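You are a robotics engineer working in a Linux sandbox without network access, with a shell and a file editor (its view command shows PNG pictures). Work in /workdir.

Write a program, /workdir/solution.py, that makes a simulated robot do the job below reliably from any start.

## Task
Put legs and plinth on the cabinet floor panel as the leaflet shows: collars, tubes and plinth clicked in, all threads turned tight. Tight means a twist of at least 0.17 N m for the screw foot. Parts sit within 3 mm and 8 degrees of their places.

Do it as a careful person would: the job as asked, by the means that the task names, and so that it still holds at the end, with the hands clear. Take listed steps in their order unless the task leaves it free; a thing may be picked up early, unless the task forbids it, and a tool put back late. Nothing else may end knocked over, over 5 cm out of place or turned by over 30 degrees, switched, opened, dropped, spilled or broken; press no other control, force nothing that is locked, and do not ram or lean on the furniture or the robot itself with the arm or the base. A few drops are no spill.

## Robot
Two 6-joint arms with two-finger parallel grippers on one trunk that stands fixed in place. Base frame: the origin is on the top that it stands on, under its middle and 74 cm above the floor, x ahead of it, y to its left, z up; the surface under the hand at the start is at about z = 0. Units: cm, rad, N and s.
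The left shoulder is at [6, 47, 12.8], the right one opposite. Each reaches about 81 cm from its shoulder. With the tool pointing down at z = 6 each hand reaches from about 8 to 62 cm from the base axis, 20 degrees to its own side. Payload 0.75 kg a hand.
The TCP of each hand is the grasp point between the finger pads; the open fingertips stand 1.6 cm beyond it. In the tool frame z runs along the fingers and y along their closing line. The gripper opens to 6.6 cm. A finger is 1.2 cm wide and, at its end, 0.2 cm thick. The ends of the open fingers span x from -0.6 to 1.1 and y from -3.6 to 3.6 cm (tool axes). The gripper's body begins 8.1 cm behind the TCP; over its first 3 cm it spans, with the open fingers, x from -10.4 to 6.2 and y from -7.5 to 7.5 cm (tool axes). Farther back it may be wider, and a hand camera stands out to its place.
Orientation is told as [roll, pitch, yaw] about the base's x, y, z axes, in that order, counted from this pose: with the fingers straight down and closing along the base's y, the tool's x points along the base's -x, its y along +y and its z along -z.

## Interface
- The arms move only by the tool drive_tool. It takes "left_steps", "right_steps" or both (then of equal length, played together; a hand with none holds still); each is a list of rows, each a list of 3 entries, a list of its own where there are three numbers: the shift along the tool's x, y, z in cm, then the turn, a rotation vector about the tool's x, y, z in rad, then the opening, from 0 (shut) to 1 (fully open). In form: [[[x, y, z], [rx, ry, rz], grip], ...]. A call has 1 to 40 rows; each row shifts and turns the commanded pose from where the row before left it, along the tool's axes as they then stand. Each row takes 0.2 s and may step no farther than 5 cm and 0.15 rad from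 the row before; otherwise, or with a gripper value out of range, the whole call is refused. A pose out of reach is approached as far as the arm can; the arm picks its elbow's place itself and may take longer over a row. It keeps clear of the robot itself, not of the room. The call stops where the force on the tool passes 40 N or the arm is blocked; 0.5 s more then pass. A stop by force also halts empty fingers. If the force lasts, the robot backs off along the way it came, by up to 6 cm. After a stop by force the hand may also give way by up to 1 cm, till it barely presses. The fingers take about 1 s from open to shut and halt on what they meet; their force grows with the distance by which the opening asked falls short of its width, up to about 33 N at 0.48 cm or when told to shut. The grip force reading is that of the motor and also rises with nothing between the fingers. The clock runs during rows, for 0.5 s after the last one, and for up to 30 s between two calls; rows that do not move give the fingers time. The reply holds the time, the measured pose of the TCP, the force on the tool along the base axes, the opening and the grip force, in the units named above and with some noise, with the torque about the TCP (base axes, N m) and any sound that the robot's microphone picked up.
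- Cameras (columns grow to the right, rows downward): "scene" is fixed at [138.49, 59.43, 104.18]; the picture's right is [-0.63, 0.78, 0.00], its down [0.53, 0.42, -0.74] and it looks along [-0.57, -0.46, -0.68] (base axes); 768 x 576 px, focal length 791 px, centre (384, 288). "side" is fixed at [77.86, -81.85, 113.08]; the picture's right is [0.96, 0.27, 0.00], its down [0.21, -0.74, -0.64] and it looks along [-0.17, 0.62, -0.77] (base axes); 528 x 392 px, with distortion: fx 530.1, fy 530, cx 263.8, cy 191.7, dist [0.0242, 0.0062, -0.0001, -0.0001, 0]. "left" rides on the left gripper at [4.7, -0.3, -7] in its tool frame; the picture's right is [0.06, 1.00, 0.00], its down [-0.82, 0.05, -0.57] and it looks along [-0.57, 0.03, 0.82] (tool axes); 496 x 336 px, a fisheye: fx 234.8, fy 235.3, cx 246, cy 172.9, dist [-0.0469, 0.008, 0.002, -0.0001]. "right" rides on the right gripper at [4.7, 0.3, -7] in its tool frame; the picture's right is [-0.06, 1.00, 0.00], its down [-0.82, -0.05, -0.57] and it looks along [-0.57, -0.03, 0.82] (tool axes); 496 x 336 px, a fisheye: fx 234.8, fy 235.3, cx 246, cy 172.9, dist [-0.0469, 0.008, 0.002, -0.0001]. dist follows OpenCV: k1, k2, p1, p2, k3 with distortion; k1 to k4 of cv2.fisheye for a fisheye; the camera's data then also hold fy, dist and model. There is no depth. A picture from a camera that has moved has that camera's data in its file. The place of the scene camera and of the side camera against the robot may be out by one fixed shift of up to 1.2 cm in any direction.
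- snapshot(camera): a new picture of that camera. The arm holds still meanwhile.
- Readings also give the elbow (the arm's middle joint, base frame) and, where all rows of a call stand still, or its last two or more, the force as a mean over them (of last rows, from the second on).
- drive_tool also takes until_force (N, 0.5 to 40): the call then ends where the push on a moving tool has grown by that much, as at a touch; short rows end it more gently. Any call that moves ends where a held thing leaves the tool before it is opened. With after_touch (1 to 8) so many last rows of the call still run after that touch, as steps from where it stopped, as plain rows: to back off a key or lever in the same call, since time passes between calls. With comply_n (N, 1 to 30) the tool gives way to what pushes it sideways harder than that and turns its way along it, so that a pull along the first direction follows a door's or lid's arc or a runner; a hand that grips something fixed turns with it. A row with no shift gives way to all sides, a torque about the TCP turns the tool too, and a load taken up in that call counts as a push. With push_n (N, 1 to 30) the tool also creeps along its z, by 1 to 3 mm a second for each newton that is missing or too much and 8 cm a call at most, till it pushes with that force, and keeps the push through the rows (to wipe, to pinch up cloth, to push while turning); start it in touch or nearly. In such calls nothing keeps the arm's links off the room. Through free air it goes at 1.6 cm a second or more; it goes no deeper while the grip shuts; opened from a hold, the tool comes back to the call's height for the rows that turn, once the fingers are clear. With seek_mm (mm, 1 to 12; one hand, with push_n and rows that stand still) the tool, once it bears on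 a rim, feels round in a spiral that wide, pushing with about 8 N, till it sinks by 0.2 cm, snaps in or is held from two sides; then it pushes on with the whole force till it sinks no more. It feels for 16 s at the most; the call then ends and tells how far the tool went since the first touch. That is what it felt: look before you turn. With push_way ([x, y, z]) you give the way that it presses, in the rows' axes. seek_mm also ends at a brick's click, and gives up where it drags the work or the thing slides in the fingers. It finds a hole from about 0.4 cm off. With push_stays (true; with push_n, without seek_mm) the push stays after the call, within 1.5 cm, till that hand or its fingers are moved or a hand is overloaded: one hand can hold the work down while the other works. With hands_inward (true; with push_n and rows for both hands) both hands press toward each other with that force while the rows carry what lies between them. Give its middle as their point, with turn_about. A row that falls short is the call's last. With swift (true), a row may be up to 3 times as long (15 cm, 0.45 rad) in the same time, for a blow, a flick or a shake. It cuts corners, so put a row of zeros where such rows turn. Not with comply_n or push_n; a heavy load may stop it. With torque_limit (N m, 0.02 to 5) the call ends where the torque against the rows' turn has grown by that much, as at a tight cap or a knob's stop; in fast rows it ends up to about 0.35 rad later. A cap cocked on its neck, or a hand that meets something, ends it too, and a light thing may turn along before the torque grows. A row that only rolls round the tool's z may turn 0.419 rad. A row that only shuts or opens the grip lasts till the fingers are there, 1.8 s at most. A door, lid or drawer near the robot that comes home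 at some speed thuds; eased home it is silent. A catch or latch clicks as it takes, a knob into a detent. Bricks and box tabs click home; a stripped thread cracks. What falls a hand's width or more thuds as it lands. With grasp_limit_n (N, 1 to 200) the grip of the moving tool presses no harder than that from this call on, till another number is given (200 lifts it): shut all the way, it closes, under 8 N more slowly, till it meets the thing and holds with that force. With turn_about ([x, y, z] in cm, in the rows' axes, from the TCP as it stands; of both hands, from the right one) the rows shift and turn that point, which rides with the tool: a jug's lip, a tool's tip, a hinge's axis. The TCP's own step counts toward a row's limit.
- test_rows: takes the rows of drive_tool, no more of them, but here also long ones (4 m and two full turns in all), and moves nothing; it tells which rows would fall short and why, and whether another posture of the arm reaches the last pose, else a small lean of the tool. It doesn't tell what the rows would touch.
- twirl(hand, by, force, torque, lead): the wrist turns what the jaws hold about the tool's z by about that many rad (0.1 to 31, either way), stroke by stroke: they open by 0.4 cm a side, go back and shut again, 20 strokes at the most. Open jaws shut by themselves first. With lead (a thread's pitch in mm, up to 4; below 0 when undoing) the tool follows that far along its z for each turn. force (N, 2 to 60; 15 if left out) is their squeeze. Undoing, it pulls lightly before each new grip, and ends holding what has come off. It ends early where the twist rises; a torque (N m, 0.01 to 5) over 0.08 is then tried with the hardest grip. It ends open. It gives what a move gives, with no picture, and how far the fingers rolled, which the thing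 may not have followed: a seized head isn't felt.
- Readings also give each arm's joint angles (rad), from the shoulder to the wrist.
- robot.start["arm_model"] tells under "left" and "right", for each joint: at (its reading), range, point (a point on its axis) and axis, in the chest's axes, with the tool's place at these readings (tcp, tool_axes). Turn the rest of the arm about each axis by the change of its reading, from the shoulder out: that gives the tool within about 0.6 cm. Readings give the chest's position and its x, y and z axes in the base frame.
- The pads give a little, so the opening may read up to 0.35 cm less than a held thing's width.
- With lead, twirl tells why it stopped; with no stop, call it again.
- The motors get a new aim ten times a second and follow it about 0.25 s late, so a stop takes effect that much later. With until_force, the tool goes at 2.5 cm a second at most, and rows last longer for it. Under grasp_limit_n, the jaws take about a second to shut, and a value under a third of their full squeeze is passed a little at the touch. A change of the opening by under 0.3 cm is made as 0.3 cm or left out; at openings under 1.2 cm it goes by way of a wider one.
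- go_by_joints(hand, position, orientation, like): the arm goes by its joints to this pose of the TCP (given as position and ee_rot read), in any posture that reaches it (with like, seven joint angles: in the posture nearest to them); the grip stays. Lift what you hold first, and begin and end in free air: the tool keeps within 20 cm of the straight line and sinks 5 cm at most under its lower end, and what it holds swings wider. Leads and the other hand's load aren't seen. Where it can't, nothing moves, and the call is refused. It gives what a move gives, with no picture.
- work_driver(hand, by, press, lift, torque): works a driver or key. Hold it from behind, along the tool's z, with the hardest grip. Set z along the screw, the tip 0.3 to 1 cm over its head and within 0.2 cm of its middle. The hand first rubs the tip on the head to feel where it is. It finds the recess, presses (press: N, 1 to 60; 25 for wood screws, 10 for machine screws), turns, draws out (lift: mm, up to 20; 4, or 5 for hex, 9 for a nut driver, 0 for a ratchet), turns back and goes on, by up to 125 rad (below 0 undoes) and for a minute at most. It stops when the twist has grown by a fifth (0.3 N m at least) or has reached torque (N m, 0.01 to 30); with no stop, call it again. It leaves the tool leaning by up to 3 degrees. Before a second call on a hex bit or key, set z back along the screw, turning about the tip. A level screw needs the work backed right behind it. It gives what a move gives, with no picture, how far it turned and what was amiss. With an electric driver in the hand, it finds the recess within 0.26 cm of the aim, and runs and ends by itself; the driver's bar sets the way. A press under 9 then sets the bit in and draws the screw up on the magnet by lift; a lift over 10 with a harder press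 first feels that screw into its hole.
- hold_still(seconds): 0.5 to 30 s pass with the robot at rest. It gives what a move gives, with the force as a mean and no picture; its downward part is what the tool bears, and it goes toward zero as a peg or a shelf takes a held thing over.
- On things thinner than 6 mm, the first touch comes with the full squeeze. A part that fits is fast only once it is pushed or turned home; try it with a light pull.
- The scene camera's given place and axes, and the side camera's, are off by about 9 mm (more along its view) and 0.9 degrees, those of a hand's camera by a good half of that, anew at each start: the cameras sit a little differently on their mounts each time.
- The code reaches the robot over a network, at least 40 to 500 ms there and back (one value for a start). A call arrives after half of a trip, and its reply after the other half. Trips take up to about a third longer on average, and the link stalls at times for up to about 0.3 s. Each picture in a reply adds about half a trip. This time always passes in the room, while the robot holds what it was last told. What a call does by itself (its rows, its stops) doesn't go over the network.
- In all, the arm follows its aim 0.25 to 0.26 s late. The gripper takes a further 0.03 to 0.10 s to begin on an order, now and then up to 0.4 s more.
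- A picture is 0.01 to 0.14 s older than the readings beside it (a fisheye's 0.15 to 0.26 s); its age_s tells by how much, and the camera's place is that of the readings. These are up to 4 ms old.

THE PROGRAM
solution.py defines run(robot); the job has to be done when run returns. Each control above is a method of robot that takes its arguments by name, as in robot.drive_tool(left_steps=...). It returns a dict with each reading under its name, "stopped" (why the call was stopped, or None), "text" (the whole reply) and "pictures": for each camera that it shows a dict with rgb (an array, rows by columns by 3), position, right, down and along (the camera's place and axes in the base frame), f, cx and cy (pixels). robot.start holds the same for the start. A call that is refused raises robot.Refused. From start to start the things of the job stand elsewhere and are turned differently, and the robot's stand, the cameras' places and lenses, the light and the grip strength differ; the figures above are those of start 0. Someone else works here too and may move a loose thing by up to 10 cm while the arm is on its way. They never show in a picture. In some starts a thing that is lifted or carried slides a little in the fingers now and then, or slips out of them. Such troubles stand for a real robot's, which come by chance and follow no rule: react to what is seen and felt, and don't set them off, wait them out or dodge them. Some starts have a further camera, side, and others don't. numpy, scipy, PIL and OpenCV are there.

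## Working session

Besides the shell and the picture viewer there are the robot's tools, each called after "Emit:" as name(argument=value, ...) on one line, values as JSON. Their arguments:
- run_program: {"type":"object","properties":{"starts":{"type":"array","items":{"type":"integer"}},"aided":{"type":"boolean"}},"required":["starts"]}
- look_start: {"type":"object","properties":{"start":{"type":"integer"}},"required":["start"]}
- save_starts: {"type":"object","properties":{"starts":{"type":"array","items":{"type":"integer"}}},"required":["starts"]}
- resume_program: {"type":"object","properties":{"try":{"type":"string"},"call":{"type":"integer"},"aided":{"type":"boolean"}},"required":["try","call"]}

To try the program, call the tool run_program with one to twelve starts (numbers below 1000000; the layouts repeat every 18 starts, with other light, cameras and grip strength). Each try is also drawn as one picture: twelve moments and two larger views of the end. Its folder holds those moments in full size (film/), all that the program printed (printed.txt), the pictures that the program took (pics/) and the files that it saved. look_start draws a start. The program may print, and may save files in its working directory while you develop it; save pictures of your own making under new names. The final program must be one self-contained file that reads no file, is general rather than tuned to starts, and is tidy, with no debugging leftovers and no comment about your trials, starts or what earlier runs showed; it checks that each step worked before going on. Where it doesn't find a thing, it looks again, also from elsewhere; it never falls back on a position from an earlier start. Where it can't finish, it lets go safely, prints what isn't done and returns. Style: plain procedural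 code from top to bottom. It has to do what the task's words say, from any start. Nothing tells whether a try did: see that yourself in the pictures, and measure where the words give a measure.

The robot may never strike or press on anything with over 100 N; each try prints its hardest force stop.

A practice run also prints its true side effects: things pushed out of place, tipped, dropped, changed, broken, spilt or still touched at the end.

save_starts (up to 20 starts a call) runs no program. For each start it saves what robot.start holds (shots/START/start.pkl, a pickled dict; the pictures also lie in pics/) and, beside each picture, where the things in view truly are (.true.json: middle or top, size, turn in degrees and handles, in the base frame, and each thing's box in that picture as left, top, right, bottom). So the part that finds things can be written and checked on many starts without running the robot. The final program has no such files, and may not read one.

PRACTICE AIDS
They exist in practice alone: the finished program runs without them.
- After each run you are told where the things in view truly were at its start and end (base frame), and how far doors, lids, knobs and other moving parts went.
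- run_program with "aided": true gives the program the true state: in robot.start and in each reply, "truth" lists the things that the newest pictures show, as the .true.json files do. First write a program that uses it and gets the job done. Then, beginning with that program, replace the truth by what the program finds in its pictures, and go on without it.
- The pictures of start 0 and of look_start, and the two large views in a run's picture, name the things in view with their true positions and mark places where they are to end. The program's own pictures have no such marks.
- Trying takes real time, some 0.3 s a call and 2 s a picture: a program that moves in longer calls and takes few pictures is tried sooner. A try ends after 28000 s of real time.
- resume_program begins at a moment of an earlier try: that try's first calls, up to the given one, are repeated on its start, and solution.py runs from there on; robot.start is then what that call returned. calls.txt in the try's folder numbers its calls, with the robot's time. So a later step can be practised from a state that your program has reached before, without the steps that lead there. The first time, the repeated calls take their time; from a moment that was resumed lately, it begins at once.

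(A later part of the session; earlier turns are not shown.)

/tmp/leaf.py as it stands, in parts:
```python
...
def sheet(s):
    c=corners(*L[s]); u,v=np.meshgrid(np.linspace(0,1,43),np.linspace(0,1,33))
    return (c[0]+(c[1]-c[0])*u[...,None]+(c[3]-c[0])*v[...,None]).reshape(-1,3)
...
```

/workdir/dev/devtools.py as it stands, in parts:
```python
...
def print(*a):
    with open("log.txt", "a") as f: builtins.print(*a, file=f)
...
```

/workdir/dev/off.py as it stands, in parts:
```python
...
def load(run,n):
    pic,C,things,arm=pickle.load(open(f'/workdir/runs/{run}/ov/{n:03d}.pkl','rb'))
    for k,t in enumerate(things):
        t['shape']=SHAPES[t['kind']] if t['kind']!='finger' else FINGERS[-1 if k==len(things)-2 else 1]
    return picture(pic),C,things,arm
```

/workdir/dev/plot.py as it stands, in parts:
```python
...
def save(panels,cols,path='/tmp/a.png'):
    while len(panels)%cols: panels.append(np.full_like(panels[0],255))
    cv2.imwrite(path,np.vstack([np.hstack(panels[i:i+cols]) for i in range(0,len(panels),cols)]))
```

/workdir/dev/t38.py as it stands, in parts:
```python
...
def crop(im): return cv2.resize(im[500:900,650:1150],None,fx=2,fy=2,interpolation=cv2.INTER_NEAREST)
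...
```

Emit:
run_program(starts=[5414,9000,9002,9004,9006,9008,9010,9012,9013,9014,9016,9017])

```text
start 5414: the program ran to its end; ended at 2217 s after 952 calls; force stops 1, the hardest at 40 N; side effects: none; picture: runs/045_start5414/film.png
truly, at the start (base frame, cm): plinth clip middle [63.5, 31.7, 1.7], turned 90.0 degrees; plinth clip middle [63.5, 40.7, 1.7], turned 90.0 degrees; leg collar middle [66.7, -20.5, 2.6], turned 90.0 degrees; leg tube middle [66.7, -29.5, 5.0], turned 90.0 degrees; screw foot middle [52.5, 31.7, 3.0], turned 90.0 degrees; leg collar middle [58.9, -29.5, 2.6], turned 90.0 degrees; leg tube middle [58.9, -20.5, 5.0], turned 90.0 degrees; screw foot middle [43.8, 31.7, 3.0], turned 90.0 degrees; leg collar middle [51.1, -20.5, 2.6], turned 90.0 degrees; leg tube middle [51.1, -29.5, 5.0], turned 90.0 degrees; screw foot middle [52.5, 40.7, 3.0], turned 90.0 degrees; leg collar middle [43.3, -29.5, 2.6], turned 90.0 degrees; leg tube middle [43.3, -20.5, 5.0], turned 90.0 degrees; screw foot middle [43.8, 40.7, 3.0], turned 90.0 degrees; plinth middle [42.9, 5.5, 5.5], turned 90.0 degrees; leg leaflet middle [20.9, 8.6, 13.3], turned 88.0 degrees
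truly, at the end (base frame, cm): plinth clip middle [54.5, 18.7, 5.9], turned 88.0 degrees; plinth clip middle [53.7, -8.2, 5.9], turned 89.0 degrees; leg collar middle [55.5, 18.7, 3.4], turned 141.0 degrees; leg tube middle [65.0, 18.4, 7.2], turned 164.0 degrees; screw foot middle [55.5, 18.7, 10.6], turned 73.0 degrees; leg collar middle [64.1, -8.6, 3.4], turned 127.0 degrees; leg tube middle [64.1, -8.6, 7.2], turned 81.0 degrees; screw foot middle [65.0, 18.4, 10.6], turned 126.0 degrees; leg collar middle [54.6, -8.3, 3.4], turned 95.0 degrees; leg tube middle [54.6, -8.3, 7.2], turned 104.0 degrees; screw foot middle [54.6, -8.3, 10.6], turned 41.0 degrees; leg collar middle [65.0, 18.4, 3.4], turned 111.0 degrees; leg tube middle [55.5, 18.7, 7.2], turned 156.0 degrees; screw foot middle [64.1, -8.6, 10.6], turned 89.0 degrees; plinth middle [50.5, 5.3, 7.3], turned 89.0 degrees; leg leaflet middle [20.9, 8.6, 13.3], turned 88.0 degrees
The collar 4 has clicked in.
The collar 3 has clicked in.
The collar 2 has clicked in.
The collar 1 has clicked in.
The tube 4 has clicked in.
The tube 2 has clicked in.
The tube 3 has clicked in.
The tube 1 has clicked in.
The clip 1 is on its tube.
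Setback: a clip is not where it was seen.
The clip 3 is on its tube.
The foot 2 is down and tight, at a twist of 0.29 N m or more.
The foot 1 is down and tight, at a twist of 0.39 N m or more.
The foot 4 is down and tight, at a twist of 0.37 N m or more.
The foot 3 is down and tight, at a twist of 0.27 N m or more.
The plinth has clicked in.
Legs and plinth are fitted.

start 9000: the program ran to its end; ended at 2174 s after 918 calls; force stops 2, the hardest at 40 N; side effects: none; picture: runs/045_start9000/film.png
truly, at the start (base frame, cm): plinth clip middle [63.5, 31.7, 1.7], turned 90.0 degrees; plinth clip middle [63.5, 40.7, 1.7], turned 90.0 degrees; leg collar middle [66.7, -20.5, 2.6], turned 90.0 degrees; leg tube middle [66.7, -29.5, 5.0], turned 90.0 degrees; screw foot middle [52.5, 31.7, 3.0], turned 90.0 degrees; leg collar middle [58.9, -29.5, 2.6], turned 90.0 degrees; leg tube middle [58.9, -20.5, 5.0], turned 90.0 degrees; screw foot middle [43.8, 31.7, 3.0], turned 90.0 degrees; leg collar middle [51.1, -20.5, 2.6], turned 90.0 degrees; leg tube middle [51.1, -29.5, 5.0], turned 90.0 degrees; screw foot middle [52.5, 40.7, 3.0], turned 90.0 degrees; leg collar middle [43.3, -29.5, 2.6], turned 90.0 degrees; leg tube middle [43.3, -20.5, 5.0], turned 90.0 degrees; screw foot middle [43.8, 40.7, 3.0], turned 90.0 degrees; plinth middle [42.9, 5.5, 5.5], turned 90.0 degrees; leg leaflet middle [20.3, 3.0, 13.3], turned 78.0 degrees
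truly, at the end (base frame, cm): plinth clip middle [55.1, 18.5, 5.9], turned 88.0 degrees; plinth clip middle [53.4, -8.5, 5.9], turned 88.0 degrees; leg collar middle [56.0, 18.4, 3.4], turned 140.0 degrees; leg tube middle [65.4, 17.8, 7.2], turned 164.0 degrees; screw foot middle [56.0, 18.4, 10.6], turned -35.0 degrees; leg collar middle [63.8, -9.1, 3.4], turned 124.0 degrees; leg tube middle [63.8, -9.1, 7.2], turned 87.0 degrees; screw foot middle [65.4, 17.8, 10.6], turned 73.0 degrees; leg collar middle [54.3, -8.5, 3.4], turned 94.0 degrees; leg tube middle [54.3, -8.5, 7.2], turned 102.0 degrees; screw foot middle [54.3, -8.5, 10.6], turned 54.0 degrees; leg collar middle [65.4, 17.8, 3.4], turned 110.0 degrees; leg tube middle [56.0, 18.4, 7.2], turned 162.0 degrees; screw foot middle [63.8, -9.1, 10.6], turned 75.0 degrees; plinth middle [50.6, 5.2, 7.3], turned 87.0 degrees; grey kit board middle [55.1, 5.5, 1.6], turned 90.0 degrees
The collar 4 has clicked in.
The collar 3 has clicked in.
The collar 2 has clicked in.
The collar 1 has clicked in.
The tube 4 has clicked in.
The tube 2 has clicked in.
The tube 3 has clicked in.
The tube 1 has clicked in.
The clip 1 is on its tube.
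The clip 3 is on its tube.
The foot 2 is down and tight, at a twist of 0.24 N m or more.
The foot 1 is down and tight, at a twist of 0.24 N m or more.
The foot 4 is down and tight, at a twist of 0.32 N m or more.
The foot 3 is down and tight, at a twist of 0.25 N m or more.
The plinth has clicked in.
Legs and plinth are fitted.

start 9002: the program ran to its end; ended at 2239 s after 1007 calls; force stops 0; side effects: none; picture: runs/045_start9002/film.png
truly, at the start (base frame, cm): plinth clip middle [63.5, 31.7, 1.7], turned 90.0 degrees; plinth clip middle [63.5, 40.7, 1.7], turned 90.0 degrees; leg collar middle [66.7, -20.5, 2.6], turned 90.0 degrees; leg tube middle [66.7, -29.5, 5.0], turned 90.0 degrees; screw foot middle [52.5, 31.7, 3.0], turned 90.0 degrees; leg collar middle [58.9, -29.5, 2.6], turned 90.0 degrees; leg tube middle [58.9, -20.5, 5.0], turned 90.0 degrees; screw foot middle [43.8, 31.7, 3.0], turned 90.0 degrees; leg collar middle [51.1, -20.5, 2.6], turned 90.0 degrees; leg tube middle [51.1, -29.5, 5.0], turned 90.0 degrees; screw foot middle [52.5, 40.7, 3.0], turned 90.0 degrees; leg collar middle [43.3, -29.5, 2.6], turned 90.0 degrees; leg tube middle [43.3, -20.5, 5.0], turned 90.0 degrees; screw foot middle [43.8, 40.7, 3.0], turned 90.0 degrees; plinth middle [42.9, 5.5, 5.5], turned 90.0 degrees; leg leaflet middle [17.2, 2.1, 13.3], turned 88.0 degrees
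truly, at the end (base frame, cm): plinth clip middle [53.7, -8.8, 5.9], turned 89.0 degrees; plinth clip middle [54.4, 18.1, 5.9], turned 90.0 degrees; leg collar middle [55.4, 18.1, 3.4], turned 155.0 degrees; leg tube middle [64.9, 17.8, 7.2], turned 165.0 degrees; screw foot middle [55.4, 18.1, 10.6], turned -5.0 degrees; leg collar middle [64.2, -9.1, 3.4], turned 130.0 degrees; leg tube middle [64.2, -9.1, 7.2], turned 80.0 degrees; screw foot middle [64.9, 17.8, 10.6], turned 123.0 degrees; leg collar middle [54.7, -8.9, 3.4], turned 96.0 degrees; leg tube middle [54.7, -8.9, 7.2], turned 104.0 degrees; screw foot middle [54.7, -8.9, 10.6], turned 90.0 degrees; leg collar middle [64.9, 17.8, 3.4], turned 111.0 degrees; leg tube middle [55.4, 18.1, 7.2], turned 160.0 degrees; screw foot middle [64.2, -9.1, 10.6], turned 78.0 degrees; plinth middle [44.2, 4.6, 7.7], turned 89.0 degrees; grey kit board middle [55.1, 5.5, 1.6], turned 90.0 degrees
The collar 4 has clicked in.
The collar 3 has clicked in.
The collar 2 has clicked in.
The collar 1 has clicked in.
The tube 4 has clicked in.
The tube 2 has clicked in.
The tube 3 has clicked in.
The tube 1 has clicked in.
The clip 1 is on its tube.
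The clip 3 is on its tube.
The foot 2 is down and tight, at a twist of 0.40 N m or more.
The foot 1 is down and tight, at a twist of 0.39 N m or more.
The foot 4 is down and tight, at a twist of 0.27 N m or more.
The foot 3 is down and tight, at a twist of 0.41 N m or more.
Setback: a plinth has slipped out of the left hand.
Setback: a plinth is not where it was seen.
Setback: a plinth is not where it was seen.
Setback: a plinth is not where it was seen.
Setback: a plinth is not where it was seen.
Not done: plinth.

start 9004: the program ran to its end; ended at 2281 s after 900 calls; force stops 0; side effects: none; picture: runs/045_start9004/film.png
truly, at the start (base frame, cm): plinth clip middle [63.5, 31.7, 1.7], turned 90.0 degrees; plinth clip middle [63.5, 40.7, 1.7], turned 90.0 degrees; leg collar middle [66.7, -20.5, 2.6], turned 90.0 degrees; leg tube middle [66.7, -29.5, 5.0], turned 90.0 degrees; screw foot middle [52.5, 31.7, 3.0], turned 90.0 degrees; leg collar middle [58.9, -29.5, 2.6], turned 90.0 degrees; leg tube middle [58.9, -20.5, 5.0], turned 90.0 degrees; screw foot middle [43.8, 31.7, 3.0], turned 90.0 degrees; leg collar middle [51.1, -20.5, 2.6], turned 90.0 degrees; leg tube middle [51.1, -29.5, 5.0], turned 90.0 degrees; screw foot middle [52.5, 40.7, 3.0], turned 90.0 degrees; leg collar middle [43.3, -29.5, 2.6], turned 90.0 degrees; leg tube middle [43.3, -20.5, 5.0], turned 90.0 degrees; screw foot middle [43.8, 40.7, 3.0], turned 90.0 degrees; plinth middle [42.9, 5.5, 5.5], turned 90.0 degrees; leg leaflet middle [18.5, 4.0, 13.3], turned 98.0 degrees
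truly, at the end (base frame, cm): plinth clip middle [54.6, 18.6, 5.9], turned 87.0 degrees; plinth clip middle [53.5, -8.4, 5.9], turned 88.0 degrees; leg collar middle [55.6, 18.6, 3.4], turned 164.0 degrees; leg tube middle [65.1, 18.2, 7.2], turned 163.0 degrees; screw foot middle [55.6, 18.6, 10.6], turned 71.0 degrees; leg collar middle [63.9, -8.8, 3.4], turned 127.0 degrees; leg tube middle [63.9, -8.8, 7.2], turned 80.0 degrees; screw foot middle [65.1, 18.2, 10.6], turned 87.0 degrees; leg collar middle [54.4, -8.4, 3.4], turned 96.0 degrees; leg tube middle [54.4, -8.4, 7.2], turned 103.0 degrees; screw foot middle [54.4, -8.4, 10.6], turned 106.0 degrees; leg collar middle [65.1, 18.2, 3.4], turned 125.0 degrees; leg tube middle [55.6, 18.6, 7.2], turned 156.0 degrees; screw foot middle [63.9, -8.8, 10.6], turned 58.0 degrees; plinth middle [50.4, 5.3, 7.3], turned 88.0 degrees; grey kit board middle [55.1, 5.5, 1.6], turned 90.0 degrees
The collar 4 has clicked in.
The collar 3 has clicked in.
The collar 2 has clicked in.
The collar 1 has clicked in.
The tube 4 has clicked in.
The tube 2 has clicked in.
The tube 3 has clicked in.
The tube 1 has clicked in.
The clip 1 is on its tube.
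The clip 3 is on its tube.
The foot 2 is down and tight, at a twist of 0.36 N m or more.
The foot 1 is down and tight, at a twist of 0.42 N m or more.
The foot 4 is down and tight, at a twist of 0.42 N m or more.
The foot 3 is down and tight, at a twist of 0.29 N m or more.
The plinth has clicked in.
Legs and plinth are fitted.

start 9006: the program ran to its end; ended at 2214 s after 988 calls; force stops 1, the hardest at 40 N; side effects: none; picture: runs/045_start9006/film.png
truly, at the start (base frame, cm): plinth clip middle [63.5, 31.7, 1.7], turned 90.0 degrees; plinth clip middle [63.5, 40.7, 1.7], turned 90.0 degrees; leg collar middle [66.7, -20.5, 2.6], turned 90.0 degrees; leg tube middle [66.7, -29.5, 5.0], turned 90.0 degrees; screw foot middle [52.5, 31.7, 3.0], turned 90.0 degrees; leg collar middle [58.9, -29.5, 2.6], turned 90.0 degrees; leg tube middle [58.9, -20.5, 5.0], turned 90.0 degrees; screw foot middle [43.8, 31.7, 3.0], turned 90.0 degrees; leg collar middle [51.1, -20.5, 2.6], turned 90.0 degrees; leg tube middle [51.1, -29.5, 5.0], turned 90.0 degrees; screw foot middle [52.5, 40.7, 3.0], turned 90.0 degrees; leg collar middle [43.3, -29.5, 2.6], turned 90.0 degrees; leg tube middle [43.3, -20.5, 5.0], turned 90.0 degrees; screw foot middle [43.8, 40.7, 3.0], turned 90.0 degrees; plinth middle [42.9, 5.5, 5.5], turned 90.0 degrees; leg leaflet middle [17.9, 5.1, 13.3], turned 89.0 degrees
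truly, at the end (base frame, cm): plinth clip middle [54.6, -8.0, 5.9], turned 91.0 degrees; plinth clip middle [53.8, 19.0, 5.9], turned 92.0 degrees; leg collar middle [54.9, 19.0, 3.4], turned 166.0 degrees; leg tube middle [64.4, 19.2, 7.2], turned 167.0 degrees; screw foot middle [54.9, 19.0, 10.6], turned 76.0 degrees; leg collar middle [65.0, -7.8, 3.4], turned 131.0 degrees; leg tube middle [65.0, -7.8, 7.2], turned 114.0 degrees; screw foot middle [64.4, 19.2, 10.6], turned 122.0 degrees; leg collar middle [55.5, -8.0, 3.4], turned 98.0 degrees; leg tube middle [55.5, -8.0, 7.2], turned 106.0 degrees; screw foot middle [55.5, -8.0, 10.6], turned -3.0 degrees; leg collar middle [64.4, 19.2, 3.4], turned 121.0 degrees; leg tube middle [54.9, 19.0, 7.2], turned 144.0 degrees; screw foot middle [65.0, -7.8, 10.6], turned 114.0 degrees; plinth middle [50.6, 5.4, 7.3], turned 92.0 degrees; grey kit board middle [55.1, 5.5, 1.6], turned 90.0 degrees
The collar 4 has clicked in.
The collar 3 has clicked in.
The collar 2 has clicked in.
The collar 1 has clicked in.
The tube 4 has clicked in.
The tube 2 has clicked in.
The tube 3 has clicked in.
The tube 1 has clicked in.
The clip 1 is on its tube.
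The clip 3 is on its tube.
The foot 2 is down and tight, at a twist of 0.26 N m or more.
The foot 1 is down and tight, at a twist of 0.43 N m or more.
The foot 4 is down and tight, at a twist of 0.24 N m or more.
The foot 3 is down and tight, at a twist of 0.35 N m or more.
The plinth has clicked in.
Legs and plinth are fitted.

start 9008: the program ran to its end; ended at 2143 s after 916 calls; force stops 0; side effects: none; picture: runs/045_start9008/film.png
truly, at the start (base frame, cm): plinth clip middle [63.5, 31.7, 1.7], turned 90.0 degrees; plinth clip middle [63.5, 40.7, 1.7], turned 90.0 degrees; leg collar middle [66.7, -20.5, 2.6], turned 90.0 degrees; leg tube middle [66.7, -29.5, 5.0], turned 90.0 degrees; screw foot middle [52.5, 31.7, 3.0], turned 90.0 degrees; leg collar middle [58.9, -29.5, 2.6], turned 90.0 degrees; leg tube middle [58.9, -20.5, 5.0], turned 90.0 degrees; screw foot middle [43.8, 31.7, 3.0], turned 90.0 degrees; leg collar middle [51.1, -20.5, 2.6], turned 90.0 degrees; leg tube middle [51.1, -29.5, 5.0], turned 90.0 degrees; screw foot middle [52.5, 40.7, 3.0], turned 90.0 degrees; leg collar middle [43.3, -29.5, 2.6], turned 90.0 degrees; leg tube middle [43.3, -20.5, 5.0], turned 90.0 degrees; screw foot middle [43.8, 40.7, 3.0], turned 90.0 degrees; plinth middle [42.9, 5.5, 5.5], turned 90.0 degrees; leg leaflet middle [21.0, 6.8, 13.3], turned 97.0 degrees
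truly, at the end (base frame, cm): plinth clip middle [54.4, 19.0, 5.9], turned 89.0 degrees; plinth clip middle [53.8, -8.0, 5.9], turned 90.0 degrees; leg collar middle [55.3, 19.0, 3.4], turned 149.0 degrees; leg tube middle [64.8, 18.8, 7.2], turned 169.0 degrees; screw foot middle [55.3, 19.0, 10.6], turned -35.0 degrees; leg collar middle [64.4, -8.2, 3.4], turned 128.0 degrees; leg tube middle [64.4, -8.2, 7.2], turned 120.0 degrees; screw foot middle [64.8, 18.8, 10.6], turned 80.0 degrees; leg collar middle [54.9, -8.0, 3.4], turned 97.0 degrees; leg tube middle [54.9, -8.0, 7.2], turned 98.0 degrees; screw foot middle [54.9, -8.0, 10.6], turned 54.0 degrees; leg collar middle [64.8, 18.8, 3.4], turned 121.0 degrees; leg tube middle [55.3, 19.0, 7.2], turned 94.0 degrees; screw foot middle [64.4, -8.2, 10.6], turned 74.0 degrees; plinth middle [50.5, 5.6, 7.3], turned 89.0 degrees; leg leaflet middle [21.0, 6.8, 13.3], turned 97.0 degrees
The collar 4 has clicked in.
The collar 3 has clicked in.
The collar 2 has clicked in.
The collar 1 has clicked in.
The tube 4 has clicked in.
The tube 2 has clicked in.
The tube 3 has clicked in.
The tube 1 has clicked in.
Setback: a clip is not where it was seen.
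The clip 1 is on its tube.
The clip 3 is on its tube.
The foot 2 is down and tight, at a twist of 0.27 N m or more.
The foot 1 is down and tight, at a twist of 0.30 N m or more.
The foot 4 is down and tight, at a twist of 0.33 N m or more.
The foot 3 is down and tight, at a twist of 0.35 N m or more.
The plinth has clicked in.
Legs and plinth are fitted.

start 9010: the program ran to its end; ended at 2422 s after 1093 calls; force stops 0; side effects: none; picture: runs/045_start9010/film.png
truly, at the start (base frame, cm): plinth clip middle [63.5, 31.7, 1.7], turned 90.0 degrees; plinth clip middle [63.5, 40.7, 1.7], turned 90.0 degrees; leg collar middle [66.7, -20.5, 2.6], turned 90.0 degrees; leg tube middle [66.7, -29.5, 5.0], turned 90.0 degrees; screw foot middle [52.5, 31.7, 3.0], turned 90.0 degrees; leg collar middle [58.9, -29.5, 2.6], turned 90.0 degrees; leg tube middle [58.9, -20.5, 5.0], turned 90.0 degrees; screw foot middle [43.8, 31.7, 3.0], turned 90.0 degrees; leg collar middle [51.1, -20.5, 2.6], turned 90.0 degrees; leg tube middle [51.1, -29.5, 5.0], turned 90.0 degrees; screw foot middle [52.5, 40.7, 3.0], turned 90.0 degrees; leg collar middle [43.3, -29.5, 2.6], turned 90.0 degrees; leg tube middle [43.3, -20.5, 5.0], turned 90.0 degrees; screw foot middle [43.8, 40.7, 3.0], turned 90.0 degrees; plinth middle [42.9, 5.5, 5.5], turned 90.0 degrees; leg leaflet middle [22.3, 6.9, 13.3], turned 86.0 degrees
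truly, at the end (base frame, cm): plinth clip middle [54.4, 18.7, 5.9], turned 88.0 degrees; plinth clip middle [53.7, -8.2, 5.9], turned 88.0 degrees; leg collar middle [55.4, 18.7, 3.4], turned 148.0 degrees; leg tube middle [64.9, 18.5, 7.2], turned 163.0 degrees; screw foot middle [55.4, 18.7, 10.6], turned 16.0 degrees; leg collar middle [64.2, -8.5, 3.4], turned 126.0 degrees; leg tube middle [64.2, -8.5, 7.2], turned 80.0 degrees; screw foot middle [64.9, 18.5, 10.6], turned 126.0 degrees; leg collar middle [54.7, -8.3, 3.4], turned 96.0 degrees; leg tube middle [54.7, -8.3, 7.2], turned 103.0 degrees; screw foot middle [54.7, -8.3, 10.6], turned 33.0 degrees; leg collar middle [64.9, 18.5, 3.4], turned 112.0 degrees; leg tube middle [55.4, 18.7, 7.2], turned 157.0 degrees; screw foot middle [64.2, -8.5, 10.6], turned 81.0 degrees; plinth middle [50.4, 5.3, 7.3], turned 89.0 degrees; leg leaflet middle [22.3, 6.9, 13.3], turned 86.0 degrees
The collar 4 has clicked in.
The collar 3 has clicked in.
The collar 2 has clicked in.
The collar 1 has clicked in.
The tube 4 has clicked in.
The tube 2 has clicked in.
The tube 3 has clicked in.
The tube 1 has clicked in.
The clip 1 is on its tube.
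Setback: a clip is not where it was seen.
The clip 3 is on its tube.
The foot 2 is down and tight, at a twist of 0.23 N m or more.
Setback: a foot does not go into its seat.
The foot 1 is down and tight, at a twist of 0.25 N m or more.
The foot 4 is down and tight, at a twist of 0.23 N m or more.
The foot 3 is down and tight, at a twist of 0.39 N m or more.
The plinth has clicked in.
Legs and plinth are fitted.

start 9012: the program ran to its end; ended at 1085 s after 553 calls; force stops 0; side effects: none; picture: runs/045_start9012/film.png
truly, at the start (base frame, cm): plinth clip middle [63.5, 31.7, 1.7], turned 90.0 degrees; plinth clip middle [63.5, 40.7, 1.7], turned 90.0 degrees; leg collar middle [66.7, -20.5, 2.6], turned 90.0 degrees; leg tube middle [66.7, -29.5, 5.0], turned 90.0 degrees; screw foot middle [52.5, 31.7, 3.0], turned 90.0 degrees; leg collar middle [58.9, -29.5, 2.6], turned 90.0 degrees; leg tube middle [58.9, -20.5, 5.0], turned 90.0 degrees; screw foot middle [43.8, 31.7, 3.0], turned 90.0 degrees; leg collar middle [51.1, -20.5, 2.6], turned 90.0 degrees; leg tube middle [51.1, -29.5, 5.0], turned 90.0 degrees; screw foot middle [52.5, 40.7, 3.0], turned 90.0 degrees; leg collar middle [43.3, -29.5, 2.6], turned 90.0 degrees; leg tube middle [43.3, -20.5, 5.0], turned 90.0 degrees; screw foot middle [43.8, 40.7, 3.0], turned 90.0 degrees; plinth middle [42.9, 5.5, 5.5], turned 90.0 degrees; leg leaflet middle [22.9, 2.3, 13.3], turned 89.0 degrees
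truly, at the end (base frame, cm): plinth clip middle [63.6, 31.7, 1.7], turned 90.0 degrees; plinth clip middle [63.6, 40.7, 1.7], turned 90.0 degrees; leg collar middle [55.7, 19.0, 3.4], turned 172.0 degrees; leg tube middle [65.2, 19.0, 7.2], turned 168.0 degrees; screw foot middle [52.5, 31.7, 3.0], turned 90.0 degrees; leg collar middle [65.3, -8.0, 3.4], turned 135.0 degrees; leg tube middle [55.7, 19.0, 7.2], turned 112.0 degrees; screw foot middle [43.8, 31.7, 3.0], turned 90.0 degrees; leg collar middle [55.8, -8.0, 3.4], turned 97.0 degrees; leg tube middle [55.8, -8.0, 7.2], turned 100.0 degrees; screw foot middle [52.5, 40.7, 3.0], turned 90.0 degrees; leg collar middle [65.2, 19.0, 3.4], turned 119.0 degrees; leg tube middle [65.3, -8.0, 7.2], turned 108.0 degrees; screw foot middle [43.8, 40.7, 3.0], turned 90.0 degrees; plinth middle [42.9, 5.5, 5.5], turned 90.0 degrees; grey kit board middle [55.0, 5.5, 1.6], turned 90.0 degrees
The collar 4 has clicked in.
The collar 3 has clicked in.
The collar 2 has clicked in.
The collar 1 has clicked in.
The tube 4 has clicked in.
Setback: a tube does not go into its seat.
Setback: something lies where a tube was to stand.
The tube 2 has clicked in.
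The tube 3 has clicked in.
The tube 1 has clicked in.
Setback: no hand can take a clip to its place.
Setback: no hand can take a clip to its place.
Setback: no hand can take a clip to its place.
Setback: no hand can take a clip to its place.
Setback: no hand can take a clip to its place.
Not done: clip 1, clip 3, foot 2, foot 1, foot 4, foot 3, plinth.

start 9013: the program ran to its end; ended at 2283 s after 919 calls; force stops 0; side effects: none; picture: runs/045_start9013/film.png
truly, at the start (base frame, cm): plinth clip middle [63.5, 31.7, 1.7], turned 90.0 degrees; plinth clip middle [63.5, 40.7, 1.7], turned 90.0 degrees; leg collar middle [66.7, -20.5, 2.6], turned 90.0 degrees; leg tube middle [66.7, -29.5, 5.0], turned 90.0 degrees; screw foot middle [52.5, 31.7, 3.0], turned 90.0 degrees; leg collar middle [58.9, -29.5, 2.6], turned 90.0 degrees; leg tube middle [58.9, -20.5, 5.0], turned 90.0 degrees; screw foot middle [43.8, 31.7, 3.0], turned 90.0 degrees; leg collar middle [51.1, -20.5, 2.6], turned 90.0 degrees; leg tube middle [51.1, -29.5, 5.0], turned 90.0 degrees; screw foot middle [52.5, 40.7, 3.0], turned 90.0 degrees; leg collar middle [43.3, -29.5, 2.6], turned 90.0 degrees; leg tube middle [43.3, -20.5, 5.0], turned 90.0 degrees; screw foot middle [43.8, 40.7, 3.0], turned 90.0 degrees; plinth middle [42.9, 5.5, 5.5], turned 90.0 degrees; leg leaflet middle [16.3, 4.0, 13.3], turned 91.0 degrees
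truly, at the end (base frame, cm): plinth clip middle [54.7, 18.6, 5.9], turned 86.0 degrees; plinth clip middle [53.6, -8.4, 5.9], turned 86.0 degrees; leg collar middle [55.6, 18.5, 3.4], turned 170.0 degrees; leg tube middle [65.1, 18.1, 7.2], turned 156.0 degrees; screw foot middle [55.6, 18.5, 10.6], turned 15.0 degrees; leg collar middle [64.0, -8.9, 3.4], turned 127.0 degrees; leg tube middle [64.0, -8.9, 7.2], turned 109.0 degrees; screw foot middle [65.1, 18.1, 10.6], turned 117.0 degrees; leg collar middle [54.5, -8.5, 3.4], turned 95.0 degrees; leg tube middle [55.6, 18.5, 7.2], turned 118.0 degrees; screw foot middle [54.5, -8.5, 10.6], turned 108.0 degrees; leg collar middle [65.1, 18.1, 3.4], turned 126.0 degrees; leg tube middle [54.5, -8.5, 7.2], turned 73.0 degrees; screw foot middle [64.0, -8.9, 10.6], turned 111.0 degrees; plinth middle [50.5, 5.2, 7.3], turned 88.0 degrees; grey kit board middle [55.1, 5.5, 1.6], turned 90.0 degrees
The collar 4 has clicked in.
The collar 3 has clicked in.
The collar 2 has clicked in.
The collar 1 has clicked in.
The tube 4 has clicked in.
The tube 2 has clicked in.
The tube 3 has clicked in.
The tube 1 has clicked in.
The clip 1 is on its tube.
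Setback: a clip is not where it was seen.
The clip 3 is on its tube.
The foot 2 is down and tight, at a twist of 0.25 N m or more.
The foot 1 is down and tight, at a twist of 0.48 N m or more.
The foot 4 is down and tight, at a twist of 0.25 N m or more.
The foot 3 is down and tight, at a twist of 0.55 N m or more.
The plinth has clicked in.
Legs and plinth are fitted.

start 9014: the program ran to its end; ended at 2473 s after 978 calls; force stops 1, the hardest at 40 N; side effects: none; picture: runs/045_start9014/film.png
truly, at the start (base frame, cm): plinth clip middle [63.5, 31.7, 1.7], turned 90.0 degrees; plinth clip middle [63.5, 40.7, 1.7], turned 90.0 degrees; leg collar middle [66.7, -20.5, 2.6], turned 90.0 degrees; leg tube middle [66.7, -29.5, 5.0], turned 90.0 degrees; screw foot middle [52.5, 31.7, 3.0], turned 90.0 degrees; leg collar middle [58.9, -29.5, 2.6], turned 90.0 degrees; leg tube middle [58.9, -20.5, 5.0], turned 90.0 degrees; screw foot middle [43.8, 31.7, 3.0], turned 90.0 degrees; leg collar middle [51.1, -20.5, 2.6], turned 90.0 degrees; leg tube middle [51.1, -29.5, 5.0], turned 90.0 degrees; screw foot middle [52.5, 40.7, 3.0], turned 90.0 degrees; leg collar middle [43.3, -29.5, 2.6], turned 90.0 degrees; leg tube middle [43.3, -20.5, 5.0], turned 90.0 degrees; screw foot middle [43.8, 40.7, 3.0], turned 90.0 degrees; plinth middle [42.9, 5.5, 5.5], turned 90.0 degrees; leg leaflet middle [20.9, 8.6, 13.3], turned 88.0 degrees
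truly, at the end (base frame, cm): plinth clip middle [54.5, 19.1, 5.9], turned 87.0 degrees; plinth clip middle [53.1, -7.8, 5.9], turned 89.0 degrees; leg collar middle [55.5, 19.1, 3.4], turned 153.0 degrees; leg tube middle [64.9, 18.6, 7.2], turned 164.0 degrees; screw foot middle [55.5, 19.1, 10.6], turned 21.0 degrees; leg collar middle [63.5, -8.4, 3.4], turned 128.0 degrees; leg tube middle [63.5, -8.4, 7.2], turned 78.0 degrees; screw foot middle [64.9, 18.6, 10.6], turned 77.0 degrees; leg collar middle [54.0, -7.9, 3.4], turned 95.0 degrees; leg tube middle [54.0, -7.9, 7.2], turned 96.0 degrees; screw foot middle [63.5, -8.4, 10.6], turned -5.0 degrees; leg collar middle [64.9, 18.6, 3.4], turned 116.0 degrees; leg tube middle [55.5, 19.1, 7.2], turned 99.0 degrees; screw foot middle [54.0, -7.9, 10.6], turned 63.0 degrees; plinth middle [50.2, 5.9, 7.3], turned 87.0 degrees; leg leaflet middle [20.9, 8.6, 13.3], turned 88.0 degrees
The collar 4 has clicked in.
The collar 3 has clicked in.
The collar 2 has clicked in.
The collar 1 has clicked in.
The tube 4 has clicked in.
The tube 2 has clicked in.
The tube 3 has clicked in.
The tube 1 has clicked in.
The clip 1 is on its tube.
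Setback: a clip does not go into its seat.
The clip 3 is on its tube.
The foot 2 is down and tight, at a twist of 0.48 N m or more.
The foot 1 is down and tight, at a twist of 0.50 N m or more.
The foot 4 is down and tight, at a twist of 0.31 N m or more.
The foot 3 is down and tight, at a twist of 0.47 N m or more.
The plinth has clicked in.
Legs and plinth are fitted.

start 9016: the program ran to its end; ended at 2229 s after 887 calls; force stops 0; side effects: none; picture: runs/045_start9016/film.png
truly, at the start (base frame, cm): plinth clip middle [63.5, 31.7, 1.7], turned 90.0 degrees; plinth clip middle [63.5, 40.7, 1.7], turned 90.0 degrees; leg collar middle [66.7, -20.5, 2.6], turned 90.0 degrees; leg tube middle [66.7, -29.5, 5.0], turned 90.0 degrees; screw foot middle [52.5, 31.7, 3.0], turned 90.0 degrees; leg collar middle [58.9, -29.5, 2.6], turned 90.0 degrees; leg tube middle [58.9, -20.5, 5.0], turned 90.0 degrees; screw foot middle [43.8, 31.7, 3.0], turned 90.0 degrees; leg collar middle [51.1, -20.5, 2.6], turned 90.0 degrees; leg tube middle [51.1, -29.5, 5.0], turned 90.0 degrees; screw foot middle [52.5, 40.7, 3.0], turned 90.0 degrees; leg collar middle [43.3, -29.5, 2.6], turned 90.0 degrees; leg tube middle [43.3, -20.5, 5.0], turned 90.0 degrees; screw foot middle [43.8, 40.7, 3.0], turned 90.0 degrees; plinth middle [42.9, 5.5, 5.5], turned 90.0 degrees; leg leaflet middle [19.7, 2.4, 13.3], turned 95.0 degrees
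truly, at the end (base frame, cm): plinth clip middle [54.1, 18.8, 5.9], turned 89.0 degrees; plinth clip middle [54.4, -8.2, 5.9], turned 90.0 degrees; leg collar middle [55.1, 18.8, 3.4], turned 172.0 degrees; leg tube middle [64.6, 18.9, 7.2], turned 158.0 degrees; screw foot middle [64.6, 18.9, 10.6], turned 104.0 degrees; leg collar middle [64.8, -8.1, 3.4], turned 136.0 degrees; leg tube middle [64.8, -8.1, 7.2], turned 127.0 degrees; screw foot middle [55.1, 18.8, 10.6], turned 105.0 degrees; leg collar middle [55.3, -8.2, 3.4], turned 96.0 degrees; leg tube middle [55.3, -8.2, 7.2], turned 105.0 degrees; screw foot middle [55.3, -8.2, 10.6], turned 18.0 degrees; leg collar middle [64.6, 18.9, 3.4], turned 121.0 degrees; leg tube middle [55.1, 18.8, 7.2], turned 160.0 degrees; screw foot middle [64.8, -8.1, 10.6], turned 113.0 degrees; plinth middle [50.6, 5.3, 7.3], turned 91.0 degrees; grey kit board middle [55.1, 5.4, 1.6], turned 90.0 degrees
The collar 4 has clicked in.
The collar 3 has clicked in.
The collar 2 has clicked in.
The collar 1 has clicked in.
The tube 4 has clicked in.
The tube 2 has clicked in.
The tube 3 has clicked in.
The tube 1 has clicked in.
The clip 1 is on its tube.
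The clip 3 is on its tube.
The foot 2 is down and tight, at a twist of 0.26 N m or more.
The foot 1 is down and tight, at a twist of 0.57 N m or more.
The foot 4 is down and tight, at a twist of 0.29 N m or more.
The foot 3 is down and tight, at a twist of 0.33 N m or more.
The plinth has clicked in.
Legs and plinth are fitted.

start 9017: the program ran to its end; ended at 2351 s after 988 calls; force stops 2, the hardest at 40 N; side effects: none; picture: runs/045_start9017/film.png
truly, at the start (base frame, cm): plinth clip middle [63.5, 31.7, 1.7], turned 90.0 degrees; plinth clip middle [63.5, 40.7, 1.7], turned 90.0 degrees; leg collar middle [66.7, -20.5, 2.6], turned 90.0 degrees; leg tube middle [66.7, -29.5, 5.0], turned 90.0 degrees; screw foot middle [52.5, 31.7, 3.0], turned 90.0 degrees; leg collar middle [58.9, -29.5, 2.6], turned 90.0 degrees; leg tube middle [58.9, -20.5, 5.0], turned 90.0 degrees; screw foot middle [43.8, 31.7, 3.0], turned 90.0 degrees; leg collar middle [51.1, -20.5, 2.6], turned 90.0 degrees; leg tube middle [51.1, -29.5, 5.0], turned 90.0 degrees; screw foot middle [52.5, 40.7, 3.0], turned 90.0 degrees; leg collar middle [43.3, -29.5, 2.6], turned 90.0 degrees; leg tube middle [43.3, -20.5, 5.0], turned 90.0 degrees; screw foot middle [43.8, 40.7, 3.0], turned 90.0 degrees; plinth middle [42.9, 5.5, 5.5], turned 90.0 degrees; leg leaflet middle [19.8, 4.0, 13.3], turned 96.0 degrees
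truly, at the end (base frame, cm): plinth clip middle [53.8, -7.6, 5.9], turned 85.0 degrees; plinth clip middle [56.2, 19.3, 5.9], turned 86.0 degrees; leg collar middle [57.1, 19.2, 3.4], turned 145.0 degrees; leg tube middle [66.6, 18.4, 7.2], turned 162.0 degrees; screw foot middle [57.1, 19.2, 10.6], turned 6.0 degrees; leg collar middle [64.2, -8.5, 3.4], turned 133.0 degrees; leg tube middle [64.2, -8.5, 7.2], turned 116.0 degrees; screw foot middle [66.6, 18.4, 10.6], turned 124.0 degrees; leg collar middle [54.8, -7.7, 3.4], turned 94.0 degrees; leg tube middle [54.8, -7.7, 7.2], turned 104.0 degrees; screw foot middle [54.8, -7.7, 10.6], turned 54.0 degrees; leg collar middle [66.6, 18.4, 3.4], turned 108.0 degrees; leg tube middle [57.1, 19.2, 7.2], turned 170.0 degrees; screw foot middle [64.2, -8.5, 10.6], turned 80.0 degrees; plinth middle [51.4, 6.2, 7.3], turned 85.0 degrees; grey kit board middle [55.1, 5.5, 1.6], turned 90.0 degrees
The collar 4 has clicked in.
The collar 3 has clicked in.
The collar 2 has clicked in.
The collar 1 has clicked in.
The tube 4 has clicked in.
The tube 2 has clicked in.
The tube 3 has clicked in.
The tube 1 has clicked in.
The clip 1 is on its tube.
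The clip 3 is on its tube.
The foot 2 is down and tight, at a twist of 0.25 N m or more.
The foot 1 is down and tight, at a twist of 0.31 N m or more.
The foot 4 is down and tight, at a twist of 0.29 N m or more.
Setback: the fingers miss a foot's rim.
The foot 3 is down and tight, at a twist of 0.25 N m or more.
The plinth has clicked in.
Legs and plinth are fitted.
```

```bash
cd /workdir; cmp solution.py dev/solution_045.py && echo same; cat > dev/seq2.py <<'E'
# seq2.py run first last : calls with their pictures
import sys,os
d='/workdir/runs/'+sys.argv[1]; a,b=int(sys.argv[2]),int(sys.argv[3])
pics=sorted((p[:-4] for p in os.listdir(d+'/pics') if p.endswith('.png') and not p.startswith('000')),key=lambda p:int(p.split('_')[0]))
out=[]; k=0
for l in open(d+'/calls.txt'):
    n,t,_,c=l.split()[:4]; n=int(n)
    if c=='snapshot': c=pics[k]; k+=1
    elif c=='drive_tool': c='d'
    elif c=='go_by_joints': c='GO'
    if a<=n<=b: out.append(f'{n}@{float(t):.0f}:{c}' if c!='d' else 'd')
print(' '.join(out))
E
python3 dev/seq2.py 045_start9002 880 960; echo; python3 dev/seq2.py 045_start9012 205 400
```

```text
same
880@1994:942_left 881@1999:GO d 883@2001:945_left d 885@2004:947_left d d 888@2006:950_left d d d d d 894@2014:GO d 896@2018:958_scene 897@2023:959_scene 898@2024:GO d 900@2028:962_left d 902@2032:964_left d 904@2034:GO d 906@2038:968_right d 908@2042:970_right d 910@2045:972_scene 911@2046:973_scene 912@2048:GO d 914@2052:976_right d 916@2057:GO d 918@2061:980_left 919@2065:GO d 921@2068:983_left d d 924@2074:986_scene 925@2078:987_scene 926@2079:GO d 928@2082:990_left d 930@2086:992_left d 932@2089:GO d 934@2093:996_right d 936@2097:998_right d 938@2100:1000_scene 939@2101:1001_scene 940@2103:GO d 942@2107:1004_right d 944@2111:GO d 946@2116:1008_left 947@2120:GO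 d 949@2122:1011_left d d 952@2128:1014_scene 953@2132:1015_scene 954@2134:GO d 956@2137:1018_left d 958@2141:1020_left d 960@2144:GO

205@430:240_right d 207@433:242_right d d d 211@441:247_right d d d d d d 218@456:GO d 220@461:256_left d 222@463:258_left d 224@466:261_left d d d d 229@474:266_left d d d d d d d d d d d d d d d d d 247@505:GO d 249@510:287_right d 251@514:289_right d 253@516:291_right d d d 257@525:296_right d d d d d d d d d d d d 270@544:309_right d d d d d d d 278@556:318_right d d d d d d d d d d d d 291@574:331_right d d d d d d d d d d d d 304@592:345_right d d d d d d d d d d d d 317@610:359_right d d d d d d d d 326@624:368_right d d d d d d d d 335@638:377_right d d d d d d d d d 345@652:388_right d d d d d d d d d d d d 358@671:401_right d d d d d d d d 367@684:411_right d d d d d d d d d d d 379@702:423_scene d 381@718:425_right d d d d d d d 389@734:433_scene 390@739:434_scene 391@741:GO d 393@744:437_left d 395@749:439_left d 397@752:GO d 399@756:443_right d
```

```bash
cd /workdir; python3 dev/seq2.py 045_start9002 868 897; cat > dev/sheet.py <<'E'
# sheet.py run cols name... : contact sheet in /tmp/v.png
import sys,json
from PIL import Image, ImageDraw
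run,cols,ns=sys.argv[1],int(sys.argv[2]),sys.argv[3:]
W=Image.new('RGB',(496*cols,336*((len(ns)+cols-1)//cols)))
for i,n in enumerate(ns):
    j=json.load(open(f'/workdir/runs/{run}/pics/{n}.json')); m=Image.open(f'/workdir/runs/{run}/pics/{n}.png').convert('RGB')
    if 'scene' in n: m=m.crop((136,100,632,436))
    else: print(n,j['position'],j['along'])
    m=m.point(lambda v:int(255*(v/255)**.75))
    ImageDraw.Draw(m).text((4,4),n,fill=(255,0,0)); W.paste(m,((i%cols)*496,(i//cols)*336))
W.save('/tmp/v.png')
E
python3 dev/sheet.py 045_start9002 3 947_left 950_left 958_scene 962_left 980_left 983_left
```

```text
d d d d 872@1978:934_scene 873@1979:935_scene 874@1981:GO d 876@1985:938_right d 878@1990:GO d 880@1994:942_left 881@1999:GO d 883@2001:945_left d 885@2004:947_left d d 888@2006:950_left d d d d d 894@2014:GO d 896@2018:958_scene 897@2023:959_scene
947_left [41.67, 12.55, 16.66] [-0.0169, -0.879, -0.4764]
950_left [41.63, 12.48, 13.58] [-0.016, -0.8813, -0.4723]
962_left [46.97, 21.07, 24.21] [0.7365, -0.4468, -0.5078]
980_left [51.96, 29.08, 22.48] [-0.0243, -0.7668, -0.6415]
983_left [41.82, 10.56, 19.72] [-0.0061, -0.88, -0.4749]
```

View /tmp/v.png

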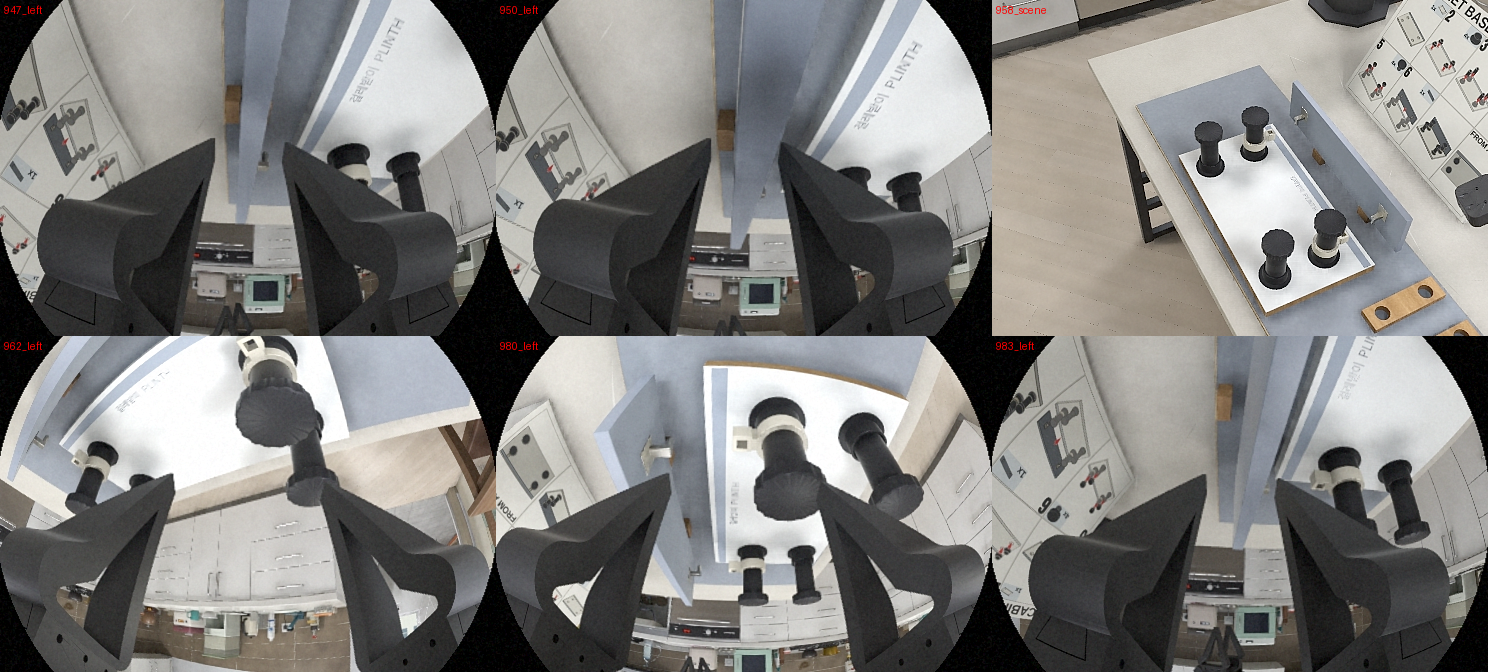

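```bash
cd /workdir; python3 dev/sheet.py 045_start9012 3 291_right 296_right 309_right 359_right 411_right 423_scene 425_right 433_scene 443_right; python3 dev/seq2.py 045_start9012 399 470
```

```text
291_right [36.55, -38.13, 7.36] [0.7093, 0.686, -0.1622]
296_right [57.76, -13.47, 14.74] [0.7896, 0.6013, -0.1221]
309_right [57.73, -13.43, 13.53] [0.7925, 0.6047, -0.0793]
359_right [58.31, -13.4, 13.75] [0.7815, 0.619, -0.0781]
411_right [58.27, -13.33, 13.52] [0.783, 0.6185, -0.0664]
425_right [49.41, -4.45, 12.27] [0.6957, 0.715, -0.0681]
443_right [47.62, -10.98, 24.2] [0.6602, 0.6014, -0.4498]
399@756:443_right d 401@760:445_right d 403@764:447_scene 404@772:GO d 406@777:450_right d 408@780:452_right d 410@782:454_right d d d d 415@793:459_right d d d d d d d d 424@806:469_right d d d d d d d d d d d d d d d d d d d d 445@845:GO d 447@850:493_left d 449@852:495_left d 451@855:497_left d d d d d 457@867:503_left d d d d d d d d d d d d d
```

View /tmp/v.png

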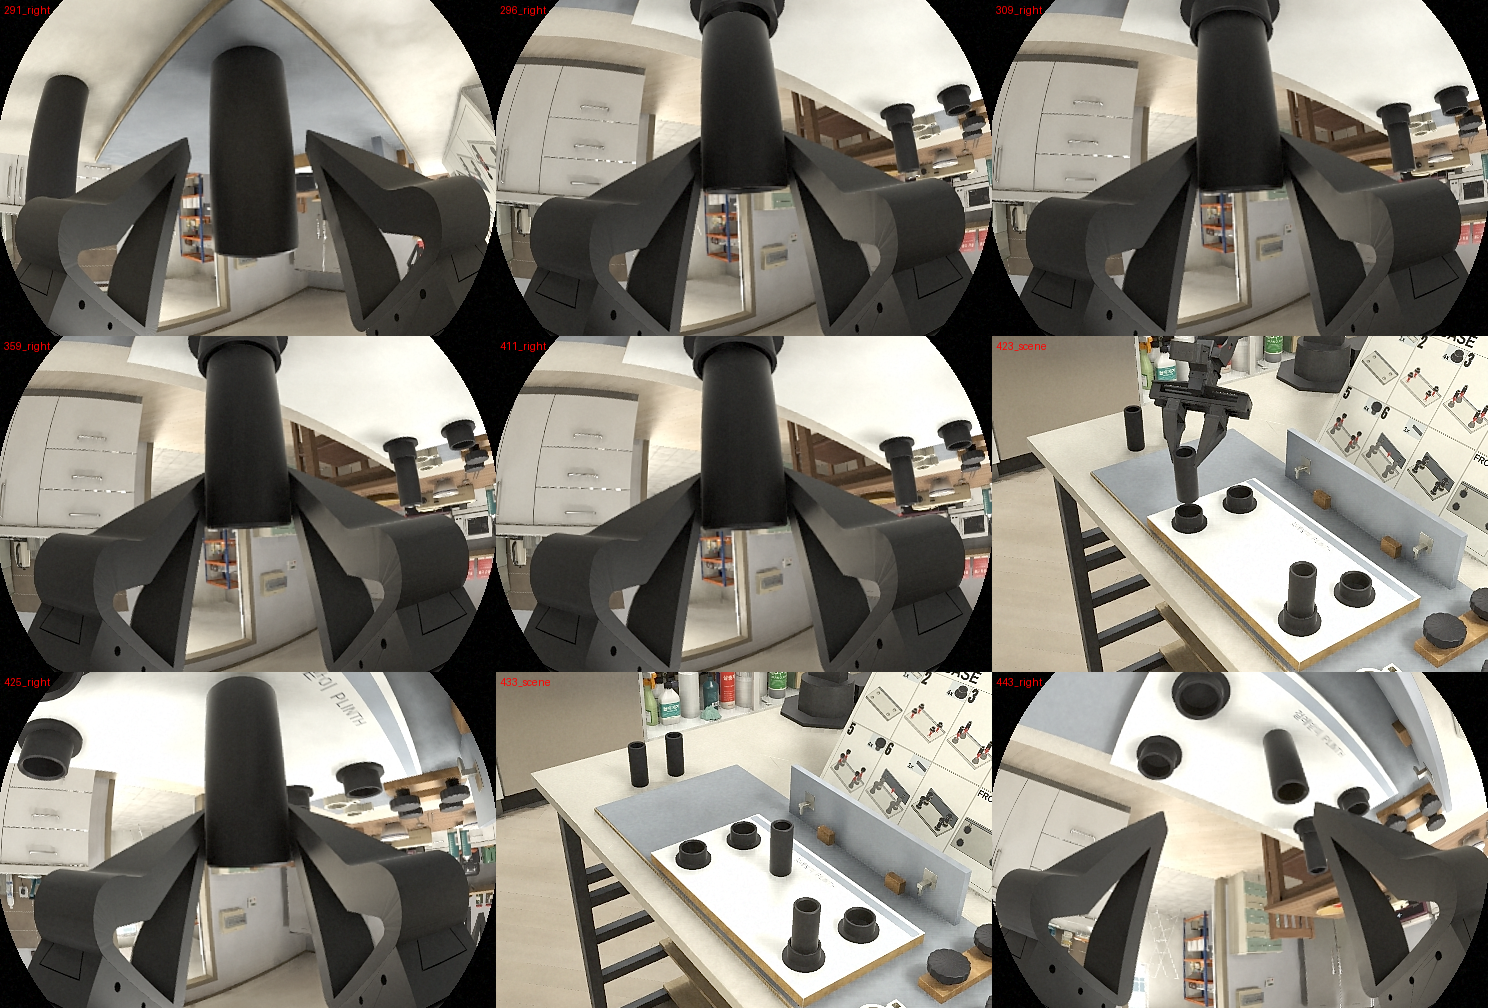

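```bash
cd /workdir; python3 dev/seq2.py 045_start9010 560 760 | sed 's/ d / /g; s/ d / /g; s/ d / /g;s/ d / /g'; echo; python3 dev/seq2.py 045_start9014 395 560 | sed 's/ d / /g; s/ d / /g; s/ d / /g;s/ d / /g'
```

```text
d 561@1044:609_right 564@1052:612_right 567@1061:615_right 570@1069:618_right 573@1078:622_right 576@1086:625_right 579@1095:628_right 582@1104:631_right 585@1112:634_right 588@1121:637_right 591@1129:640_right 596@1140:646_right 599@1148:649_right 602@1157:652_right 605@1165:655_right 608@1174:658_right 611@1182:661_right 614@1190:664_right 617@1199:668_right 620@1207:671_right 623@1216:674_right 627@1225:678_right 630@1232:681_right 633@1239:684_right 636@1248:687_right 639@1256:690_right 642@1265:694_right 645@1274:697_right 650@1288:702_scene 651@1299:GO 653@1302:705_left 655@1304:707_left 657@1307:709_left 662@1317:714_left 669@1330:GO 671@1335:723_right 673@1337:725_right 675@1339:727_right 679@1349:731_right 688@1361:741_right 697@1372:750_right 707@1384:760_right 716@1396:769_right 728@1411:781_right 736@1421:789_right 745@1432:799_right 754@1444:808_right d

395@806:442_left 399@814:447_left 409@833:457_left 421@853:GO 423@855:472_left 433@872:482_left 443@887:492_left 456@909:506_left 467@927:517_left 477@945:527_left 485@960:536_left 493@975:544_left 504@994:555_left 513@1010:565_scene 515@1033:567_left 523@1049:575_scene 524@1054:576_scene 525@1056:GO 527@1060:579_left 529@1064:581_left 531@1068:GO 533@1072:585_right 535@1077:587_right 537@1080:589_scene 538@1087:GO 540@1090:592_left 542@1093:594_left 544@1096:596_left 548@1104:600_left 555@1116:607_left 558@1120:610_left 560@1139:GO
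```

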